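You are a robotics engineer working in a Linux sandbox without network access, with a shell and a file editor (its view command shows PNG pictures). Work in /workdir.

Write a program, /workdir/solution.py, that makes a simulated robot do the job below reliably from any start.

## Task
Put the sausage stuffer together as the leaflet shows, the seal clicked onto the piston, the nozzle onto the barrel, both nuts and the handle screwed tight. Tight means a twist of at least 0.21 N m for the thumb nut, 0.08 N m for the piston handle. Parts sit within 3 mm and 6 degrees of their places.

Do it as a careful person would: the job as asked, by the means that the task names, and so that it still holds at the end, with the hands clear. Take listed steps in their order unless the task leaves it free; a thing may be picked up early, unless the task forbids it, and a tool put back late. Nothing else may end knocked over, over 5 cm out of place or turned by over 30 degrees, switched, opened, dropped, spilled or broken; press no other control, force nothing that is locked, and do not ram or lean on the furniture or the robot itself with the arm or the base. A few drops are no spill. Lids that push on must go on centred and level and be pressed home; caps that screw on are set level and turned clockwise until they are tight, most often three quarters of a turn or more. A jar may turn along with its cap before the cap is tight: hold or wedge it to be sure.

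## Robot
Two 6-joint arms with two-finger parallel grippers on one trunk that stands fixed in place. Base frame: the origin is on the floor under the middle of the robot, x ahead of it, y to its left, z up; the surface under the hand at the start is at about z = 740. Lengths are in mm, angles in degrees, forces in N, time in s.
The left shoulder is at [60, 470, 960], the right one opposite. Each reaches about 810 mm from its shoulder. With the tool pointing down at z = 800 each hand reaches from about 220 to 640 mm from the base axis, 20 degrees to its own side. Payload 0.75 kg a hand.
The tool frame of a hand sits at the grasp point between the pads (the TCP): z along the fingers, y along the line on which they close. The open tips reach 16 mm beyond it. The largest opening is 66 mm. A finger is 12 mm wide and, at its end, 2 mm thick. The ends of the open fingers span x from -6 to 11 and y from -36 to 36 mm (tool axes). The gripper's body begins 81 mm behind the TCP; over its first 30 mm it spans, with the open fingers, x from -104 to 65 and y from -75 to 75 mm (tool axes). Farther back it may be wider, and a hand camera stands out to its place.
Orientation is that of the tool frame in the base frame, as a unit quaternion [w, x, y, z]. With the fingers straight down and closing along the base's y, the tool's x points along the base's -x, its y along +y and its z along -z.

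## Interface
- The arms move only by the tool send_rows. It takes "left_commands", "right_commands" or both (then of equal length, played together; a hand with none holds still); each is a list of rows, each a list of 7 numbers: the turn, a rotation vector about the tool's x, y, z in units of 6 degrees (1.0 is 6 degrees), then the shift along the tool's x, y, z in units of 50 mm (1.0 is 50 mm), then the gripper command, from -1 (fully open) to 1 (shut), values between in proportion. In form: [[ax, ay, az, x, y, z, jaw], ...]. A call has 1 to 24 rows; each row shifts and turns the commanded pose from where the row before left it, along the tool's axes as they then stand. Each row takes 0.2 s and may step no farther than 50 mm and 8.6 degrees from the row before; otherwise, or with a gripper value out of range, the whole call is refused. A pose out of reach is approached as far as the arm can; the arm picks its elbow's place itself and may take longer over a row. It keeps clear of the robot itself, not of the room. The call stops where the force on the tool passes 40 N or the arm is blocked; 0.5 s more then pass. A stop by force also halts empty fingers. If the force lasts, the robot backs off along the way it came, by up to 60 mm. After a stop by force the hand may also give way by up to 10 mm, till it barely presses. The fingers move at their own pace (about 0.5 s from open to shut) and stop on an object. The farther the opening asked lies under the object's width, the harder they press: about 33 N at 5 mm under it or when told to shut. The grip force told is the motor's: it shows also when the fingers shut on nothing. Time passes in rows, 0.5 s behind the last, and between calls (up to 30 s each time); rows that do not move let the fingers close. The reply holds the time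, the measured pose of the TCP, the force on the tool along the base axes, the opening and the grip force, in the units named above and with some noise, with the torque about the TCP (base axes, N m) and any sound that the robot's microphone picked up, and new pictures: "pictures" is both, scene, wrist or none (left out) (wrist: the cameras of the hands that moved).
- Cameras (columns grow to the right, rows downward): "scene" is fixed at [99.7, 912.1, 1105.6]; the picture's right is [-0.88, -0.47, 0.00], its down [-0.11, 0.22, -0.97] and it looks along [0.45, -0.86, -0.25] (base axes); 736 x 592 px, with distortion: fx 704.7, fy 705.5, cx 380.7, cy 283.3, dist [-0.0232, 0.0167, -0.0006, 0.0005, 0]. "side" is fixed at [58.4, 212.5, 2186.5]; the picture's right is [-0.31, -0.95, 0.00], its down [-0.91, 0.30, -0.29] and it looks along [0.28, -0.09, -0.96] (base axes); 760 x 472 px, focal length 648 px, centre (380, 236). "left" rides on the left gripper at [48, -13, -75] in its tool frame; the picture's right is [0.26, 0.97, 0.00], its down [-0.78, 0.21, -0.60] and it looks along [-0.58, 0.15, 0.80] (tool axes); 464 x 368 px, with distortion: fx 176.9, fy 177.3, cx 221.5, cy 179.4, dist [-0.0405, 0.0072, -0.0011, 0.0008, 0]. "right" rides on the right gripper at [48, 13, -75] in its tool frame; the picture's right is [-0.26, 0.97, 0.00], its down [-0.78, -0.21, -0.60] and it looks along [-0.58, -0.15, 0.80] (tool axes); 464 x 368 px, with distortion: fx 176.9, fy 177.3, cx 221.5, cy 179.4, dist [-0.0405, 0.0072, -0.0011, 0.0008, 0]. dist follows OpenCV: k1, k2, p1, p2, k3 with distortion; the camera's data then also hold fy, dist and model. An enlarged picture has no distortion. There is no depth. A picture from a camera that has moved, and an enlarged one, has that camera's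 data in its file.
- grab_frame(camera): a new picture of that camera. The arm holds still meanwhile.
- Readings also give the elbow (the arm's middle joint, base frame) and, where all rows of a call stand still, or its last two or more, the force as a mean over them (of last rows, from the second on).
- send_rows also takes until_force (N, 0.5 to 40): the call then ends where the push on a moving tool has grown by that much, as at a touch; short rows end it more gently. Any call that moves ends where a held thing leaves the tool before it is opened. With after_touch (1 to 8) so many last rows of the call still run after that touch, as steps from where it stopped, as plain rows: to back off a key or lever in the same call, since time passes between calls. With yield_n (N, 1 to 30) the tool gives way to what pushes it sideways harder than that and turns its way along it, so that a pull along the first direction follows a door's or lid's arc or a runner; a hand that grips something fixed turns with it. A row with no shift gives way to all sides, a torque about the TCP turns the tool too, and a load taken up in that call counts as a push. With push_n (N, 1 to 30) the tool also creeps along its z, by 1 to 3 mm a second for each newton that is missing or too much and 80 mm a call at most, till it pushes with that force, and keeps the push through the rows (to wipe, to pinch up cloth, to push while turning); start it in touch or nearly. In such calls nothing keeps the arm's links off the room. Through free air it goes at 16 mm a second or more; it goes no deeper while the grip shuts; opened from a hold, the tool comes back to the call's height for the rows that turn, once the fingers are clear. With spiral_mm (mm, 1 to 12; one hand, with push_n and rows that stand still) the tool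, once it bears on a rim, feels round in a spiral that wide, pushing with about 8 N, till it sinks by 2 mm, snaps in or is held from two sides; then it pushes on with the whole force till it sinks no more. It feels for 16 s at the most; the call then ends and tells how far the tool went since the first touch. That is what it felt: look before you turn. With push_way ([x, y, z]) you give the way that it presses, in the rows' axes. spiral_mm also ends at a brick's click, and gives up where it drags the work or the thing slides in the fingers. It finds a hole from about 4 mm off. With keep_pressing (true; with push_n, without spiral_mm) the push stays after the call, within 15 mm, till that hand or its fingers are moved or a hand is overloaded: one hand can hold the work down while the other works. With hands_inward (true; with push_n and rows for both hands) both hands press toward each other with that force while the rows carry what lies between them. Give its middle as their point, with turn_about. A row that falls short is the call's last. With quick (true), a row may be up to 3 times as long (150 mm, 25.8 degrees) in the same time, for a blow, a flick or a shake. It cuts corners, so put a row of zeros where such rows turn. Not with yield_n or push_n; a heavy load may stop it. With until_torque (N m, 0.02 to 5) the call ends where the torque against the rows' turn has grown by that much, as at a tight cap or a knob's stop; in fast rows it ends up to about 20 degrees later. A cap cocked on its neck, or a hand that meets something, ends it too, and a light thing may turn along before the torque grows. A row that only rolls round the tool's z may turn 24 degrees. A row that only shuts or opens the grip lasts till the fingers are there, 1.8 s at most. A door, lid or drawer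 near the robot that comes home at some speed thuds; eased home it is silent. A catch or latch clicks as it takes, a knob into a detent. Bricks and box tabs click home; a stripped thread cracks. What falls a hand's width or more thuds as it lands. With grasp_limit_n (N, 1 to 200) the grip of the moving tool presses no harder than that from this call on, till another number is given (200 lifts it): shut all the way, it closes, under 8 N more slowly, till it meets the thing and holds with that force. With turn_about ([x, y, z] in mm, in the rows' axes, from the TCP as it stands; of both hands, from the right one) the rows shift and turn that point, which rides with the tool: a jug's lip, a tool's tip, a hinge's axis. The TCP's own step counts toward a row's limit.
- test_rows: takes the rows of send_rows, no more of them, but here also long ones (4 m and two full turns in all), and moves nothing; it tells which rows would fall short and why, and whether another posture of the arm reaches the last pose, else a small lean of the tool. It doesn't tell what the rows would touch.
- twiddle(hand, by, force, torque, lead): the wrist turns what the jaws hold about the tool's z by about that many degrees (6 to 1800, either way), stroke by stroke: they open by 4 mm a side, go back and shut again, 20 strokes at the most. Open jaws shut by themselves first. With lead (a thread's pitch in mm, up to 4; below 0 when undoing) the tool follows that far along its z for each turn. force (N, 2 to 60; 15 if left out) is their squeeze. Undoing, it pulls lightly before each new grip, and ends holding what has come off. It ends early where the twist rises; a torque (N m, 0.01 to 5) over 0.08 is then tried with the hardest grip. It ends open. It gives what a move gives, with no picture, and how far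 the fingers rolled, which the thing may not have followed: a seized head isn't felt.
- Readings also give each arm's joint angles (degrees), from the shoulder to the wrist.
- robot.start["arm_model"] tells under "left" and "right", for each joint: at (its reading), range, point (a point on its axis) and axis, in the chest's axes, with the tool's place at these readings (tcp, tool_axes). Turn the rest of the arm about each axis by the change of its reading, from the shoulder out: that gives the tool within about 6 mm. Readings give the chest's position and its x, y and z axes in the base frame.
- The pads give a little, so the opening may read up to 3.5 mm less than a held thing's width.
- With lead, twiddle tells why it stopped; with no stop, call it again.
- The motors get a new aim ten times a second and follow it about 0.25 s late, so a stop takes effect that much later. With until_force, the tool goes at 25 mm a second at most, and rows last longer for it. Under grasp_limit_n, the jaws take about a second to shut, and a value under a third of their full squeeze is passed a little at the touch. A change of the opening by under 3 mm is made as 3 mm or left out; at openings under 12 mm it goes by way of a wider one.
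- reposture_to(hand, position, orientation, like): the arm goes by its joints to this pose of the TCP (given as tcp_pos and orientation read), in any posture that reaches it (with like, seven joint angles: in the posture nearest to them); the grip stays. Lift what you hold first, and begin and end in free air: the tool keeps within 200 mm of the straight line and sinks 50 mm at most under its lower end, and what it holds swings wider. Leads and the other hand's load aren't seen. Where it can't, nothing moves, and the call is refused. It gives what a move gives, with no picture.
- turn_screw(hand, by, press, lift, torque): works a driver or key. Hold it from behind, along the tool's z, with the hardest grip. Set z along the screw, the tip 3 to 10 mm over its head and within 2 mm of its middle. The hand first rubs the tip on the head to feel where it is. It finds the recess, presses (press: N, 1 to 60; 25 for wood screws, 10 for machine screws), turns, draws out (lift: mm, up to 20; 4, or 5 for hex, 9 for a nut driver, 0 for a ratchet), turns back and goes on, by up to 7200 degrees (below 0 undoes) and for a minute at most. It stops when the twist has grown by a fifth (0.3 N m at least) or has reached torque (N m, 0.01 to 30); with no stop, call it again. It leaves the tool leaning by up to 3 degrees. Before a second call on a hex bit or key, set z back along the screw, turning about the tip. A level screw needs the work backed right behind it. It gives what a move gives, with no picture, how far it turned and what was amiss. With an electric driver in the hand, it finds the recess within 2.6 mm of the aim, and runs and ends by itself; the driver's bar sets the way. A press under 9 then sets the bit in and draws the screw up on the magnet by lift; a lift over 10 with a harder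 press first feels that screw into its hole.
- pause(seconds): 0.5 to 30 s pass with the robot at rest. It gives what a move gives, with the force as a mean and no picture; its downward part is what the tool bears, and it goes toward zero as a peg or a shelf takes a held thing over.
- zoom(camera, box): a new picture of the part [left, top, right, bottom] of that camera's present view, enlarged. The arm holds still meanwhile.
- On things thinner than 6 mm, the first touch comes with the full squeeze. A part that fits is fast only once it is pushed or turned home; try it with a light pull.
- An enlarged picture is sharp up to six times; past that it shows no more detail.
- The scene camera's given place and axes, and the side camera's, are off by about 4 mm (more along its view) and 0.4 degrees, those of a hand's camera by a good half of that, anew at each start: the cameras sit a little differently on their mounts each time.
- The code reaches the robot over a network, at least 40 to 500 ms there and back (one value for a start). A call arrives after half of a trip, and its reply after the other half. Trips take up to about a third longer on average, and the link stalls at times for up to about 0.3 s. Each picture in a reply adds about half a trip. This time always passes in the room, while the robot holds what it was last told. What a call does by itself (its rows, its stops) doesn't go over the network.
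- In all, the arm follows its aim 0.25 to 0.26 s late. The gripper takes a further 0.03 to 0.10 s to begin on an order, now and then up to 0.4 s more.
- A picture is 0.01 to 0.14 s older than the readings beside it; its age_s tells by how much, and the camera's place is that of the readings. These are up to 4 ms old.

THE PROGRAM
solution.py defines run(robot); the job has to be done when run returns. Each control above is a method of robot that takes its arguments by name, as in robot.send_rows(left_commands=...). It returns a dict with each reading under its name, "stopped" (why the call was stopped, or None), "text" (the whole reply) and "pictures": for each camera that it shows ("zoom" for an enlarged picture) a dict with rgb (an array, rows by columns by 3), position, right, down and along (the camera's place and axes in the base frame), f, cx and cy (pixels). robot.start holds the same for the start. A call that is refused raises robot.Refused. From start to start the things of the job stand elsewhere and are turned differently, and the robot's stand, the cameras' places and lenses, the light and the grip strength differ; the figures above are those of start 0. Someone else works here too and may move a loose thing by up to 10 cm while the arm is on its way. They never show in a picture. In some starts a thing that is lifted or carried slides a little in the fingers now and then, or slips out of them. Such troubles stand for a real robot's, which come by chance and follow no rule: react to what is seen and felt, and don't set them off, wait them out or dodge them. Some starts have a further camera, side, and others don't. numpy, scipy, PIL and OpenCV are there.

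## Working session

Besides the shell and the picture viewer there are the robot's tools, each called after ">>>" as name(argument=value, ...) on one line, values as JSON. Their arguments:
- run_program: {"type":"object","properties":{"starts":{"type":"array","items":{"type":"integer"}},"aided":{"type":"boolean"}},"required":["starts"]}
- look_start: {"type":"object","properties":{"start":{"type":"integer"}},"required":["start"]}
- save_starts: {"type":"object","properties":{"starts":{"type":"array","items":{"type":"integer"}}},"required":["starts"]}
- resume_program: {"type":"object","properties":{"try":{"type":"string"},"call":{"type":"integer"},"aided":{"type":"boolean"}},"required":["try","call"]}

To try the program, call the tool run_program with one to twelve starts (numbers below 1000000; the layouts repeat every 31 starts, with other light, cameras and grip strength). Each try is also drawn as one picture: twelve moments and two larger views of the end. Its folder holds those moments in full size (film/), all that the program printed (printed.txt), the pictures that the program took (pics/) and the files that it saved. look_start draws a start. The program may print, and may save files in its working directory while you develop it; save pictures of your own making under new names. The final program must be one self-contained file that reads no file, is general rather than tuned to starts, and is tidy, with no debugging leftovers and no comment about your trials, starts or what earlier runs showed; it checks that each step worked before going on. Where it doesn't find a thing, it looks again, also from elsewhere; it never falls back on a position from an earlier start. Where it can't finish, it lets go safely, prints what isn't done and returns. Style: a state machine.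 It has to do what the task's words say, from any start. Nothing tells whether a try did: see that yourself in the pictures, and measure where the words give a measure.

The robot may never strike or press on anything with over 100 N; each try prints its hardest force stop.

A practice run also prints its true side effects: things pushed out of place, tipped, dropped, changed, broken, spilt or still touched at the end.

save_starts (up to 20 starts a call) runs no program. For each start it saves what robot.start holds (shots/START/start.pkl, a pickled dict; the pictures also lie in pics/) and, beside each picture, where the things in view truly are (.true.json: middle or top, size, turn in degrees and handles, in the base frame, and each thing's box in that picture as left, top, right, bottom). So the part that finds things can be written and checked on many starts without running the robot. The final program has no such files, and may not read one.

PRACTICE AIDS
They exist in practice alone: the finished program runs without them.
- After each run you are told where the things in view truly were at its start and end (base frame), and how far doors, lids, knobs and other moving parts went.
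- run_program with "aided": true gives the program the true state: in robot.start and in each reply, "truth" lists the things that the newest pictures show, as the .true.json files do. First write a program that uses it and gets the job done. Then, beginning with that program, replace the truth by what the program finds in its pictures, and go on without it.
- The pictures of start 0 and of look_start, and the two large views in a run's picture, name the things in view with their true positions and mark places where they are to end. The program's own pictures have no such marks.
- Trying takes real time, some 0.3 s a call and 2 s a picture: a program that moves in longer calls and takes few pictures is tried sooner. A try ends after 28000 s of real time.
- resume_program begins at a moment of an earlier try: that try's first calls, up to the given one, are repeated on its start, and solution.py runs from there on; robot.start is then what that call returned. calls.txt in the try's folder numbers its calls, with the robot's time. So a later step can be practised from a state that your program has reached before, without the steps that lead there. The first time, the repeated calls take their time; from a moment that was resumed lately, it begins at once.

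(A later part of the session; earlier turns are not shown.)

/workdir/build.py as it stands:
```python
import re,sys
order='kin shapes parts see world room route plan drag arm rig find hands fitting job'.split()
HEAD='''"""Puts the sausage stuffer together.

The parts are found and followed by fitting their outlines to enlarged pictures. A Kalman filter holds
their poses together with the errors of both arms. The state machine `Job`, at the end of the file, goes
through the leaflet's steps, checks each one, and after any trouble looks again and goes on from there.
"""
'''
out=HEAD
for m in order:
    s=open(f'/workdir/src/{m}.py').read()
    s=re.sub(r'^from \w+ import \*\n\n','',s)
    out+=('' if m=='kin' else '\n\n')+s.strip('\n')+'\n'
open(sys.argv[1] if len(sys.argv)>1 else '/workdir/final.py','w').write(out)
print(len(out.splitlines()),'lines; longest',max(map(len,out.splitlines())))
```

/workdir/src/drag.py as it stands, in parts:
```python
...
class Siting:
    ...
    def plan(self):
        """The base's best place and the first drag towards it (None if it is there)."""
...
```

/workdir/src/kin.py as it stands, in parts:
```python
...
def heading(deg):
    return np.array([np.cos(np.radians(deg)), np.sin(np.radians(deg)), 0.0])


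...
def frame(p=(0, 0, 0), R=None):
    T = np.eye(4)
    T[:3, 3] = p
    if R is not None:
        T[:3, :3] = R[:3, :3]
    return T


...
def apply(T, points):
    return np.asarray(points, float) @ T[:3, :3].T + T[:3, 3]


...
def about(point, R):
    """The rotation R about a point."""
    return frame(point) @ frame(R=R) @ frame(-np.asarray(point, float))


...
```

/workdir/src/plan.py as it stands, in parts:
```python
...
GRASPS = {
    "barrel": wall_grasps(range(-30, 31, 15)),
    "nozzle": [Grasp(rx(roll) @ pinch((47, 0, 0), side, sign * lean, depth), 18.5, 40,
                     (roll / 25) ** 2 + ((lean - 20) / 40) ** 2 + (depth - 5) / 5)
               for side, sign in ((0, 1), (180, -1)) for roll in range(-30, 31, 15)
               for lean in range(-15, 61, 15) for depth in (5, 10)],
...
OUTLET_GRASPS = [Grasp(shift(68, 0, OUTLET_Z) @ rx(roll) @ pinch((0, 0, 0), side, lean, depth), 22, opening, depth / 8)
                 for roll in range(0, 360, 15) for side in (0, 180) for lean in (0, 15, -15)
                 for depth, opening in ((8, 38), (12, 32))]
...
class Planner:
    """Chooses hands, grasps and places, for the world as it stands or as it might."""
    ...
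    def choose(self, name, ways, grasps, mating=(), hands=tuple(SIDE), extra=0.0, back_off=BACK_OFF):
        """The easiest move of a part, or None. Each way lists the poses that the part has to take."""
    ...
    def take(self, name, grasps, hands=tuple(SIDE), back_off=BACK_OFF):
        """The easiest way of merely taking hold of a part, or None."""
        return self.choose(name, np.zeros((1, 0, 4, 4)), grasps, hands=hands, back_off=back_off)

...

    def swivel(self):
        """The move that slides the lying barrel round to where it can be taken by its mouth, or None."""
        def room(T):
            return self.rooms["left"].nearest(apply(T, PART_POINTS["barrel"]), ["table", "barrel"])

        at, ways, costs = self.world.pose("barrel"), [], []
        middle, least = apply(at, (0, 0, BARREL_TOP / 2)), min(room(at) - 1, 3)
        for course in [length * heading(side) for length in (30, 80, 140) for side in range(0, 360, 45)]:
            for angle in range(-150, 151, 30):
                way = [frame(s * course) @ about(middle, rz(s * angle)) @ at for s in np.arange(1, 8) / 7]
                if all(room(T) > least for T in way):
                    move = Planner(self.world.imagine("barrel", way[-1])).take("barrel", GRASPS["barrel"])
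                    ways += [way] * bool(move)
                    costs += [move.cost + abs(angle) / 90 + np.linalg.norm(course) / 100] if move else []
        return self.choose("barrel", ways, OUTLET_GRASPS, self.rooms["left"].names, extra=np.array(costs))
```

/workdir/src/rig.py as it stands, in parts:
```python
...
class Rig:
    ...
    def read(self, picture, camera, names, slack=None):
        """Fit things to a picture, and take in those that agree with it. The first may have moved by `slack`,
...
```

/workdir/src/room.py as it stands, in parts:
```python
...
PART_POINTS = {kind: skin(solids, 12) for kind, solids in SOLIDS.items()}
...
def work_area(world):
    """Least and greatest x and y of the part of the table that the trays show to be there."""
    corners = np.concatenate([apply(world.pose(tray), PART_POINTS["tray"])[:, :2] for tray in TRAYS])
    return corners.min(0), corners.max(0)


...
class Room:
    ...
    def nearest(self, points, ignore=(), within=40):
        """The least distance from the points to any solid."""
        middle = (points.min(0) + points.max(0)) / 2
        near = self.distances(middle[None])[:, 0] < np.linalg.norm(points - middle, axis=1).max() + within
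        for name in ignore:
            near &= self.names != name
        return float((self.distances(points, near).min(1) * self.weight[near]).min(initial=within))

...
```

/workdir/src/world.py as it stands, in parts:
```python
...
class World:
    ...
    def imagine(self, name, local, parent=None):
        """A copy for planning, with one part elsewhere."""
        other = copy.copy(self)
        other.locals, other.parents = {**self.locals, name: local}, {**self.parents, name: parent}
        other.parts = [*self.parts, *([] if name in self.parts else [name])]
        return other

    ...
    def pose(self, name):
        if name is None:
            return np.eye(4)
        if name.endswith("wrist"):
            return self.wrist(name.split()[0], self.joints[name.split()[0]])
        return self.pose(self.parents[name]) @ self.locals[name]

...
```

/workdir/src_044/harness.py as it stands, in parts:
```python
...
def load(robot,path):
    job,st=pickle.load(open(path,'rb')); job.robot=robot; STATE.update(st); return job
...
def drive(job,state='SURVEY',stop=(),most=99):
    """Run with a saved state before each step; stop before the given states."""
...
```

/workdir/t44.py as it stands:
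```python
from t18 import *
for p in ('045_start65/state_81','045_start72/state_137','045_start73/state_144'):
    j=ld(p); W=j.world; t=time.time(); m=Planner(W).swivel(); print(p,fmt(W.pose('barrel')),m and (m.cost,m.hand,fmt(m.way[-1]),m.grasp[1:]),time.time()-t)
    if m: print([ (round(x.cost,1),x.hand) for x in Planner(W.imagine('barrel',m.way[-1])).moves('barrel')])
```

```bash
cd /workdir && python3 - <<'E'
s=open('/workdir/src/plan.py').read()
i=s.index('    def swivel(self):')
s=s[:i]+'''    def swivel(self):
        """The move that slides the lying barrel round to where it can be taken by its mouth, or None."""
        room, at, (low, high) = self.rooms["left"], self.world.pose("barrel"), work_area(self.world)
        middle, ways, costs = apply(at, (0, 0, BARREL_TOP / 2)), [], []

        def spare(T):
            X = apply(T, PART_POINTS["barrel"])
            return min(room.nearest(X, ["table", "barrel"]), (X[:, :2] - low).min(), (high - X[:, :2]).min())

        least = min(spare(at) - 1, 3)
        for course in [length * heading(side) for length in (30, 80, 140) for side in range(0, 360, 45)]:
            for angle in range(-150, 151, 30):
                way = [frame(s * course) @ about(middle, rz(s * angle)) @ at for s in np.arange(1, 8) / 7]
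                move = (all(spare(T) > least for T in way)
                        and Planner(self.world.imagine("barrel", way[-1])).take("barrel", GRASPS["barrel"]))
                if move:
                    ways.append(way)
                    costs.append(move.cost + abs(angle) / 90 + np.linalg.norm(course) / 100)
        return self.choose("barrel", ways, OUTLET_GRASPS, room.names, extra=np.array(costs))
'''
open('/workdir/src/plan.py','w').write(s)
E
python3 t44.py; cat > solution.py <<'E'
import sys; sys.path.insert(0,'/workdir/src')
from harness import *
def run(robot):
    job=load(robot,'/workdir/runs/045_start72/state_137.pkl'); job.troubles=Counter()
    drive(job,'BARREL',stop=('NOZZLE',),most=4)
E
```

```text
045_start65/state_81 (429.2 -10.6 788.2 | yaw -117.7 tilt 94.5) None 0.09136056900024414
045_start72/state_137 (579.9 168.2 780.4 | yaw 130.3 tilt 89.0) (np.float64(6.56602196219554), 'left', '(463.4 152.1 780.4 | yaw 160.3 tilt 89.0)', (22, 32, 1.5)) 0.9819393157958984
[(np.float64(2.8), 'left')]
045_start73/state_144 (292.1 90.6 781.4 | yaw -111.7 tilt 90.0) (np.float64(9.875036464194444), 'left', '(329.0 56.5 781.4 | yaw -171.7 tilt 90.0)', (22, 32, 1.5)) 1.715299367904663
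[(np.float64(8.6), 'left')]
```

>>> resume_program(try="045_start72", call=137)

```text
start 72: the program ran to its end; ended at 301 s after 67 calls; force stops 0; side effects: none; picture: runs/048_start72/film.png
truly, at the start (base frame, mm): stuffer base middle [379.0, 87.0, 826.0], turned 14.0 degrees; stuffer barrel middle [491.0, 458.0, 799.0], turned -91.0 degrees; stuffer piston middle [431.0, -382.0, 836.0], turned -14.0 degrees; guide bridge middle [358.0, -300.0, 751.0], turned -94.0 degrees; sausage nozzle middle [367.0, 325.0, 764.0], turned -91.0 degrees; piston seal middle [460.0, -210.0, 750.0], turned -91.0 degrees; thumb nut middle [379.0, 479.0, 754.0], turned 149.0 degrees; thumb nut middle [293.0, -321.0, 754.0], turned 131.0 degrees; piston handle middle [268.0, -190.0, 759.0], turned -145.0 degrees; parts tray middle [426.0, 399.0, 752.0], turned -91.0 degrees; leaflet middle [771.0, 327.0, 873.0], turned -86.0 degrees; parts tray middle [373.0, -301.0, 745.0], turned -94.0 degrees; oregano shaker middle [645.0, -201.0, 786.0], turned -90.0 degrees; fennel shaker middle [645.0, -277.0, 786.0], turned -90.0 degrees; checked napkin middle [711.0, 1.0, 764.0], its own corners [[616.0, -13.0, 741.0], [667.0, 84.0, 740.0], [750.0, 71.0, 741.0], [738.0, -130.0, 743.0]], 24% lying open
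truly, at the end (base frame, mm): stuffer base middle [293.0, 8.0, 826.0], turned 78.0 degrees; stuffer barrel middle [309.0, 4.0, 814.0], turned 79.0 degrees; stuffer piston middle [431.0, -382.0, 836.0], turned -14.0 degrees; guide bridge middle [358.0, -300.0, 751.0], turned -94.0 degrees; sausage nozzle middle [367.0, 325.0, 764.0], turned -91.0 degrees; piston seal middle [460.0, -210.0, 750.0], turned -91.0 degrees; thumb nut middle [378.0, 480.0, 754.0], turned 150.0 degrees; thumb nut middle [293.0, -321.0, 754.0], turned 131.0 degrees; piston handle middle [268.0, -190.0, 759.0], turned -145.0 degrees; parts tray middle [373.0, -301.0, 745.0], turned -94.0 degrees; oregano shaker middle [645.0, -201.0, 786.0], turned -90.0 degrees; fennel shaker middle [645.0, -277.0, 786.0], turned -90.0 degrees; parts tray middle [427.0, 400.0, 752.0], turned -91.0 degrees; parmesan shaker middle [645.0, -353.0, 786.0], turned -90.0 degrees; parts tray middle [645.0, -315.0, 745.0], turned -90.0 degrees; checked napkin middle [711.0, 1.0, 764.0], its own corners [[616.0, -13.0, 741.0], [667.0, 84.0, 740.0], [750.0, 71.0, 741.0], [738.0, -130.0, 743.0]], 24% lying open
BARREL
NOZZLE
not done: nozzle, seal, piston, bridge, first nut, second nut, handle
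```

```bash
cd /workdir && cat > solution.py <<'E'
import sys; sys.path.insert(0,'/workdir/src')
from harness import *
def run(robot):
    job=load(robot,'/workdir/runs/045_start73/state_144.pkl'); job.troubles=Counter()
    drive(job,'BARREL',stop=('NOZZLE',),most=4)
E
```

```text
(no output)
```

>>> resume_program(try="045_start73", call=144)

```text
start 73: the program ran to its end; ended at 368 s after 98 calls; force stops 0; side effects: none; picture: runs/049_start73/film.png
truly, at the start (base frame, mm): stuffer base middle [391.0, 51.0, 826.0], turned 139.0 degrees; stuffer barrel middle [453.0, 466.0, 799.0], turned -87.0 degrees; stuffer piston middle [474.0, -361.0, 836.0], turned -87.0 degrees; guide bridge middle [375.0, -270.0, 751.0], turned 86.0 degrees; sausage nozzle middle [339.0, 326.0, 764.0], turned -87.0 degrees; piston seal middle [467.0, -241.0, 750.0], turned -87.0 degrees; thumb nut middle [270.0, 406.0, 754.0], turned 91.0 degrees; thumb nut middle [302.0, -346.0, 754.0], turned 26.0 degrees; piston handle middle [243.0, -308.0, 759.0], turned -90.0 degrees; parts tray middle [393.0, 403.0, 752.0], turned -87.0 degrees; parts tray middle [386.0, -306.0, 745.0], turned -87.0 degrees; leaflet middle [690.0, 407.0, 873.0], turned -95.0 degrees
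truly, at the end (base frame, mm): stuffer base middle [318.0, -25.0, 826.0], turned 99.0 degrees; stuffer barrel middle [335.0, -23.0, 814.0], turned 99.0 degrees; stuffer piston middle [474.0, -361.0, 836.0], turned -87.0 degrees; guide bridge middle [375.0, -270.0, 751.0], turned 86.0 degrees; sausage nozzle middle [338.0, 328.0, 764.0], turned -88.0 degrees; piston seal middle [467.0, -241.0, 750.0], turned -87.0 degrees; thumb nut middle [270.0, 408.0, 754.0], turned 91.0 degrees; thumb nut middle [302.0, -346.0, 754.0], turned 26.0 degrees; piston handle middle [243.0, -308.0, 759.0], turned -90.0 degrees; parts tray middle [386.0, -306.0, 745.0], turned -87.0 degrees; oregano shaker middle [645.0, -201.0, 786.0], turned -90.0 degrees; chili shaker middle [645.0, -429.0, 786.0], turned -90.0 degrees
BARREL
trouble: the barrel did not stay where it was slid to
RECOVER
BASE
BARREL
NOZZLE
not done: nozzle, seal, piston, bridge, first nut, second nut, handle
```

```bash
cd /workdir && cat > solution.py <<'E'
import sys; sys.path.insert(0,'/workdir/src')
from harness import *
def run(robot):
    job=load(robot,'/workdir/runs/045_start68/state_125.pkl'); job.troubles=Counter()
    drive(job,'RECOVER',stop=('SEAL',),most=4)
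E
```

```text
(no output)
```

>>> resume_program(try="045_start68", call=125)

```text
start 68: the program ran to its end; ended at 318 s after 75 calls; force stops 0; side effects: none; picture: runs/050_start68/film.png
truly, at the start (base frame, mm): stuffer base middle [414.0, -97.0, 826.0], turned -170.0 degrees; stuffer barrel middle [397.0, 238.0, 799.0], turned -96.0 degrees; stuffer piston middle [402.0, -499.0, 836.0], turned 40.0 degrees; guide bridge middle [323.0, -436.0, 751.0], turned -97.0 degrees; sausage nozzle middle [263.0, 117.0, 764.0], turned -96.0 degrees; piston seal middle [420.0, -351.0, 750.0], turned -115.0 degrees; thumb nut middle [253.0, 199.0, 754.0], turned 5.0 degrees; thumb nut middle [246.0, -473.0, 754.0], turned -139.0 degrees; piston handle middle [238.0, -337.0, 759.0], turned -92.0 degrees; parts tray middle [328.0, 185.0, 752.0], turned -96.0 degrees; parts tray middle [338.0, -438.0, 745.0], turned -97.0 degrees; leaflet middle [681.0, 129.0, 873.0], turned -87.0 degrees; oregano shaker middle [595.0, -401.0, 786.0], turned -90.0 degrees; fennel shaker middle [595.0, -477.0, 786.0], turned -90.0 degrees; checked napkin middle [661.0, -199.0, 764.0], its own corners [[566.0, -213.0, 741.0], [617.0, -116.0, 740.0], [700.0, -129.0, 741.0], [688.0, -330.0, 743.0]], 24% lying open; parmesan shaker middle [595.0, -553.0, 786.0], turned -90.0 degrees
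truly, at the end (base frame, mm): stuffer base middle [332.0, -47.0, 826.0], turned 159.0 degrees; stuffer barrel middle [337.0, -32.0, 814.0], turned 159.0 degrees; stuffer piston middle [402.0, -499.0, 836.0], turned 40.0 degrees; guide bridge middle [323.0, -436.0, 751.0], turned -97.0 degrees; sausage nozzle middle [369.0, 51.0, 780.0], turned -20.0 degrees; piston seal middle [420.0, -351.0, 750.0], turned -115.0 degrees; thumb nut middle [253.0, 200.0, 754.0], turned 5.0 degrees; thumb nut middle [246.0, -473.0, 754.0], turned -139.0 degrees; piston handle middle [238.0, -337.0, 759.0], turned -92.0 degrees; parts tray middle [328.0, 186.0, 752.0], turned -96.0 degrees; leaflet middle [681.0, 129.0, 873.0], turned -87.0 degrees; checked napkin middle [661.0, -199.0, 764.0], its own corners [[566.0, -213.0, 741.0], [617.0, -116.0, 740.0], [700.0, -129.0, 741.0], [688.0, -330.0, 743.0]], 24% lying open; oregano shaker middle [595.0, -401.0, 786.0], turned -90.0 degrees; parts tray middle [338.0, -438.0, 745.0], turned -97.0 degrees
RECOVER
NOZZLE
SEAL
not done: seal, piston, bridge, first nut, second nut, handle
```

```bash
cd /workdir && cat > solution.py <<'E'
import sys; sys.path.insert(0,'/workdir/src')
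from harness import *
def run(robot):
    job=load(robot,'/workdir/runs/045_start64/state_561.pkl'); job.troubles=Counter()
    drive(job,'NUT',stop=('HANDLE',),most=4)
E
```

```text
(no output)
```

>>> resume_program(try="045_start64", call=561)

```text
start 64: the program ran to its end; ended at 1127 s after 102 calls; force stops 0; side effects: none; picture: runs/051_start64/film.png
truly, at the start (base frame, mm): stuffer base middle [434.0, -30.0, 826.0], turned -78.0 degrees; stuffer barrel middle [403.0, 366.0, 799.0], turned -91.0 degrees; stuffer piston middle [404.0, -450.0, 836.0], turned -90.0 degrees; guide bridge middle [304.0, -389.0, 751.0], turned -90.0 degrees; sausage nozzle middle [278.0, 234.0, 764.0], turned -91.0 degrees; piston seal middle [386.0, -308.0, 750.0], turned -141.0 degrees; thumb nut middle [235.0, 353.0, 754.0], turned -106.0 degrees; thumb nut middle [245.0, -439.0, 754.0], turned -101.0 degrees; piston handle middle [299.0, -187.0, 755.0], turned -100.0 degrees; parts tray middle [338.0, 308.0, 752.0], turned -91.0 degrees; parts tray middle [319.0, -389.0, 745.0], turned -90.0 degrees; oregano shaker middle [595.0, -301.0, 786.0], turned -90.0 degrees; checked napkin middle [661.0, -99.0, 764.0], its own corners [[566.0, -113.0, 741.0], [617.0, -16.0, 740.0], [700.0, -29.0, 741.0], [688.0, -230.0, 743.0]], 24% lying open; fennel shaker middle [595.0, -377.0, 786.0], turned -90.0 degrees
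truly, at the end (base frame, mm): stuffer base middle [393.0, -46.0, 826.0], turned -65.0 degrees; stuffer barrel middle [378.0, -53.0, 814.0], turned -65.0 degrees; stuffer piston middle [393.0, -46.0, 855.0], turned -22.0 degrees; guide bridge middle [393.0, -46.0, 897.0], turned 115.0 degrees; sausage nozzle middle [298.0, -91.0, 780.0], turned -65.0 degrees; piston seal middle [393.0, -46.0, 777.0], turned -60.0 degrees; thumb nut middle [361.0, 22.0, 914.0], turned -54.0 degrees; thumb nut middle [458.0, -399.0, 754.0], turned 124.0 degrees; piston handle middle [299.0, -187.0, 755.0], turned -100.0 degrees; parts tray middle [329.0, -389.0, 745.0], turned -90.0 degrees; fennel shaker middle [595.0, -377.0, 786.0], turned -90.0 degrees; oregano shaker middle [595.0, -301.0, 786.0], turned -90.0 degrees; parts tray middle [595.0, -415.0, 745.0], turned -90.0 degrees; parmesan shaker middle [595.0, -453.0, 786.0], turned -90.0 degrees; chili shaker middle [595.0, -529.0, 786.0], turned -90.0 degrees; checked napkin middle [661.0, -99.0, 764.0], its own corners [[566.0, -113.0, 741.0], [617.0, -16.0, 740.0], [700.0, -29.0, 741.0], [688.0, -230.0, 743.0]], 24% lying open
NUT
trouble: the second nut did not stay where it was put
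RECOVER
NUT
trouble: the second nut is not where it was
RECOVER
NUT
trouble: the second nut is not where it was
RECOVER
NUT
trouble: the second nut is not where it was
RECOVER
NUT
trouble: the second nut did not stay where it was put
RECOVER
not done: second nut, handle
```

```bash
cd /workdir && grep -v "sweep\|try \|facing\|^SAVED\|^STATE\|^   at" runs/051_start64/log.txt | grep -v "pic.*\(base\|handle\)" | cut -c1-190 | head -60
```

```text
 REACH second nut right cost 9.2 lean 45 (440.7 -337.9 763.7 | yaw 9.7 tilt 180.0) to (401.1 -431.5 758.5 | yaw -169.4 tilt 90.0) call 561
  pic 289 right f=937: second nut 0.94 n199 s1.2 w5 0.4 -0.1 -1.0 -0.2 -0.0 -0.1
  pic 290 right f=729: second nut 0.91 n216 s0.7 w2 0.0 -0.5 -0.3 -0.0 -0.0 -0.0
  pic 291 right f=1018: second nut 0.91 n338 s1.1 w2 0.0 0.1 -0.2 0.0 0.0 -0.0
  gripped tool (439.5 -332.6 763.6 | yaw 100.3 tilt 135.0) open 26.9 F [ 1.5  1.4 -0. ] M [-0.04  0.02  0.02] call 574
  pic 292 right f=649: second nut 1.12 n216 s0.6 w10 0.2 0.8 0.0 -0.1 0.1 -0.1
 PUT right (401.1 -431.5 758.5 | yaw -169.4 tilt 90.0)
  pic 293 right f=660: second nut 1.14 n220 s0.1 w6 -0.0 0.1 0.0 0.1 -0.1 0.0
  pic 294 right f=800: second nut* REJECT 0.46 n213 s1.0 w49 -7.8 -0.1 -0.2 -0.2 0.6 -0.0
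TROUBLE NUT Trouble('the second nut did not stay where it was put') call 586
  pic 296 right f=1042: second nut* 0.56 n125 s2.0 w9 -7.5 -0.0 -0.1 0.0 1.1 0.1
 RECOVERED NUT second nut(406.9 -430.7 758.5 | yaw -170.6 tilt 90.0)
 REACH second nut right cost 8.2 lean 60 (406.9 -430.7 758.5 | yaw -170.6 tilt 90.0) to (438.8 -376.0 744.0 | yaw 9.7 tilt 0.0) call 594
  pic 298 right f=898: second nut* REJECT 0.24 n171 s0.6 w31 -3.1 -0.4 2.0 0.0 0.9 -0.0
TROUBLE NUT Trouble('the second nut is not where it was') call 597
 RECOVERED NUT second nut(408.4 -430.4 758.5 | yaw 10.3 tilt 90.0)
 REACH second nut right cost 7.9 lean 45 (408.4 -430.4 758.5 | yaw 10.3 tilt 90.0) to (447.0 -341.9 744.0 | yaw -42.1 tilt 0.0) call 611
  pic 364 right f=868: second nut* REJECT 0.28 n178 s0.4 w33 0.3 0.4 1.2 -2.2 1.3 0.1
TROUBLE NUT Trouble('the second nut is not where it was') call 613
  pic 366 right f=1042: second nut* 0.56 n124 s0.8 w3 -0.1 -1.0 -0.0 0.0 -0.1 0.1
 RECOVERED NUT second nut(408.0 -430.5 758.5 | yaw 10.2 tilt 89.9)
 REACH second nut right cost 7.9 lean 45 (408.0 -430.5 758.5 | yaw 10.2 tilt 89.9) to (447.0 -341.9 744.0 | yaw -42.1 tilt 0.0) call 621
  pic 368 right f=868: second nut* REJECT 0.25 n167 s0.6 w13 0.8 0.9 1.0 -0.0 0.0 -0.2
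TROUBLE NUT Trouble('the second nut is not where it was') call 623
  pic 370 right f=1055: second nut* 0.54 n125 s0.3 w3 0.1 -0.4 0.1 -0.0 -0.0 -0.0
  pic 371 scene f=4158: second nut* REJECT 0.26 n274 s0.4 w43 0.6 0.8 -0.5 -1.1 0.6 0.4
  pic 372 right f=1046: second nut* 0.43 n120 s0.4 w2 0.1 0.3 -0.1 -0.0 0.0 -0.0
  pic 373 right f=1060: second nut* REJECT 0.44 n106 s0.6 w22 -0.1 -0.4 0.2 3.7 -2.1 -0.1
 RECOVERED NUT second nut(412.0 -454.4 758.2 | yaw -171.1 tilt 89.2)
 REACH second nut right cost 10.1 lean 44 (412.0 -454.4 758.2 | yaw -171.1 tilt 89.2) to (451.9 -403.5 744.0 | yaw -26.3 tilt 0.0) call 640
  pic 399 right f=908: second nut 0.97 n166 s1.2 w4 0.3 -0.1 -0.8 0.3 0.2 0.5
  pic 400 right f=697: second nut 0.97 n180 s1.1 w2 0.1 -0.4 -0.5 0.1 0.1 0.1
  pic 401 right f=934: second nut 0.96 n289 s1.5 w2 0.2 0.2 -0.3 0.1 0.2 0.0
  gripped tool (410.4 -436.5 768.3 | yaw 99.4 tilt 135.2) open 31.1 F [-1.4 -0.5  1. ] M [ 0.03 -0.02 -0.02] call 651
  pic 402 right f=605: second nut 0.92 n231 s0.4 w9 -0.3 0.5 -0.5 0.6 0.4 0.1
 PUT right (451.9 -403.5 744.0 | yaw -26.3 tilt 0.0)
  pic 403 right f=614: second nut 0.99 n234 s0.2 w4 -0.0 -0.1 0.0 -0.3 -0.1 -0.0
  pic 404 right f=679: second nut* REJECT 0.51 n185 s0.9 w42 2.2 3.7 -0.7 -0.0 -0.2 -0.1
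TROUBLE NUT Trouble('the second nut did not stay where it was put') call 663
END done ['barrel', 'bridge', 'first nut', 'nozzle', 'piston', 'seal'] clock 1127 real 1452
```

```bash
cd /workdir && cp -r src src_051 && python3 build.py final.py; python3 unused.py; python3 build.py solution.py; wc -l solution.py; python3 -c "import solution; print('ok')"; head -60 solution.py
```

```text
3041 lines; longest 120
unused []
twice []
long []
methods []
attrs set()
funcs ['run']
never set run state
3041 lines; longest 120
3041 solution.py
ok
"""Puts the sausage stuffer together.

The parts are found and followed by fitting their outlines to enlarged pictures. A Kalman filter holds
their poses together with the errors of both arms. The state machine `Job`, at the end of the file, goes
through the leaflet's steps, checks each one, and after any trouble looks again and goes on from there.
"""
import copy
import math
from collections import Counter, namedtuple

import cv2
import numpy as np
from scipy.spatial.transform import Rotation

# ---------------------------------------------------------------- geometry

UP = np.array([0.0, 0.0, 1.0])


def unit(v):
    v = np.asarray(v, float)
    return v / np.linalg.norm(v, axis=-1, keepdims=True)


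def cross(a, b):
    return a[..., [1, 2, 0]] * b[..., [2, 0, 1]] - a[..., [2, 0, 1]] * b[..., [1, 2, 0]]


def wrap(deg):
    return (deg + 180.0) % 360.0 - 180.0


def heading(deg):
    return np.array([np.cos(np.radians(deg)), np.sin(np.radians(deg)), 0.0])


def bearing(v):
    return float(np.degrees(np.arctan2(v[1], v[0])))


def turn(rotvec):
    """Rotation matrix of a rotation vector in degrees."""
    return cv2.Rodrigues(np.radians(np.asarray(rotvec, float)))[0]


def rotvec(R):
    v = np.array([R[2, 1] - R[1, 2], R[0, 2] - R[2, 0], R[1, 0] - R[0, 1]]) / 2
    sine, cosine = np.linalg.norm(v), (np.trace(R[:3, :3]) - 1) / 2
    if cosine < -0.99:
        return Rotation.from_matrix(R[:3, :3]).as_rotvec(degrees=True)
    return v * np.degrees(np.arctan2(sine, cosine) / max(sine, 1e-12))


def frame(p=(0, 0, 0), R=None):
    T = np.eye(4)
    T[:3, 3] = p
    if R is not None:
        T[:3, :3] = R[:3, :3]
    return T
```

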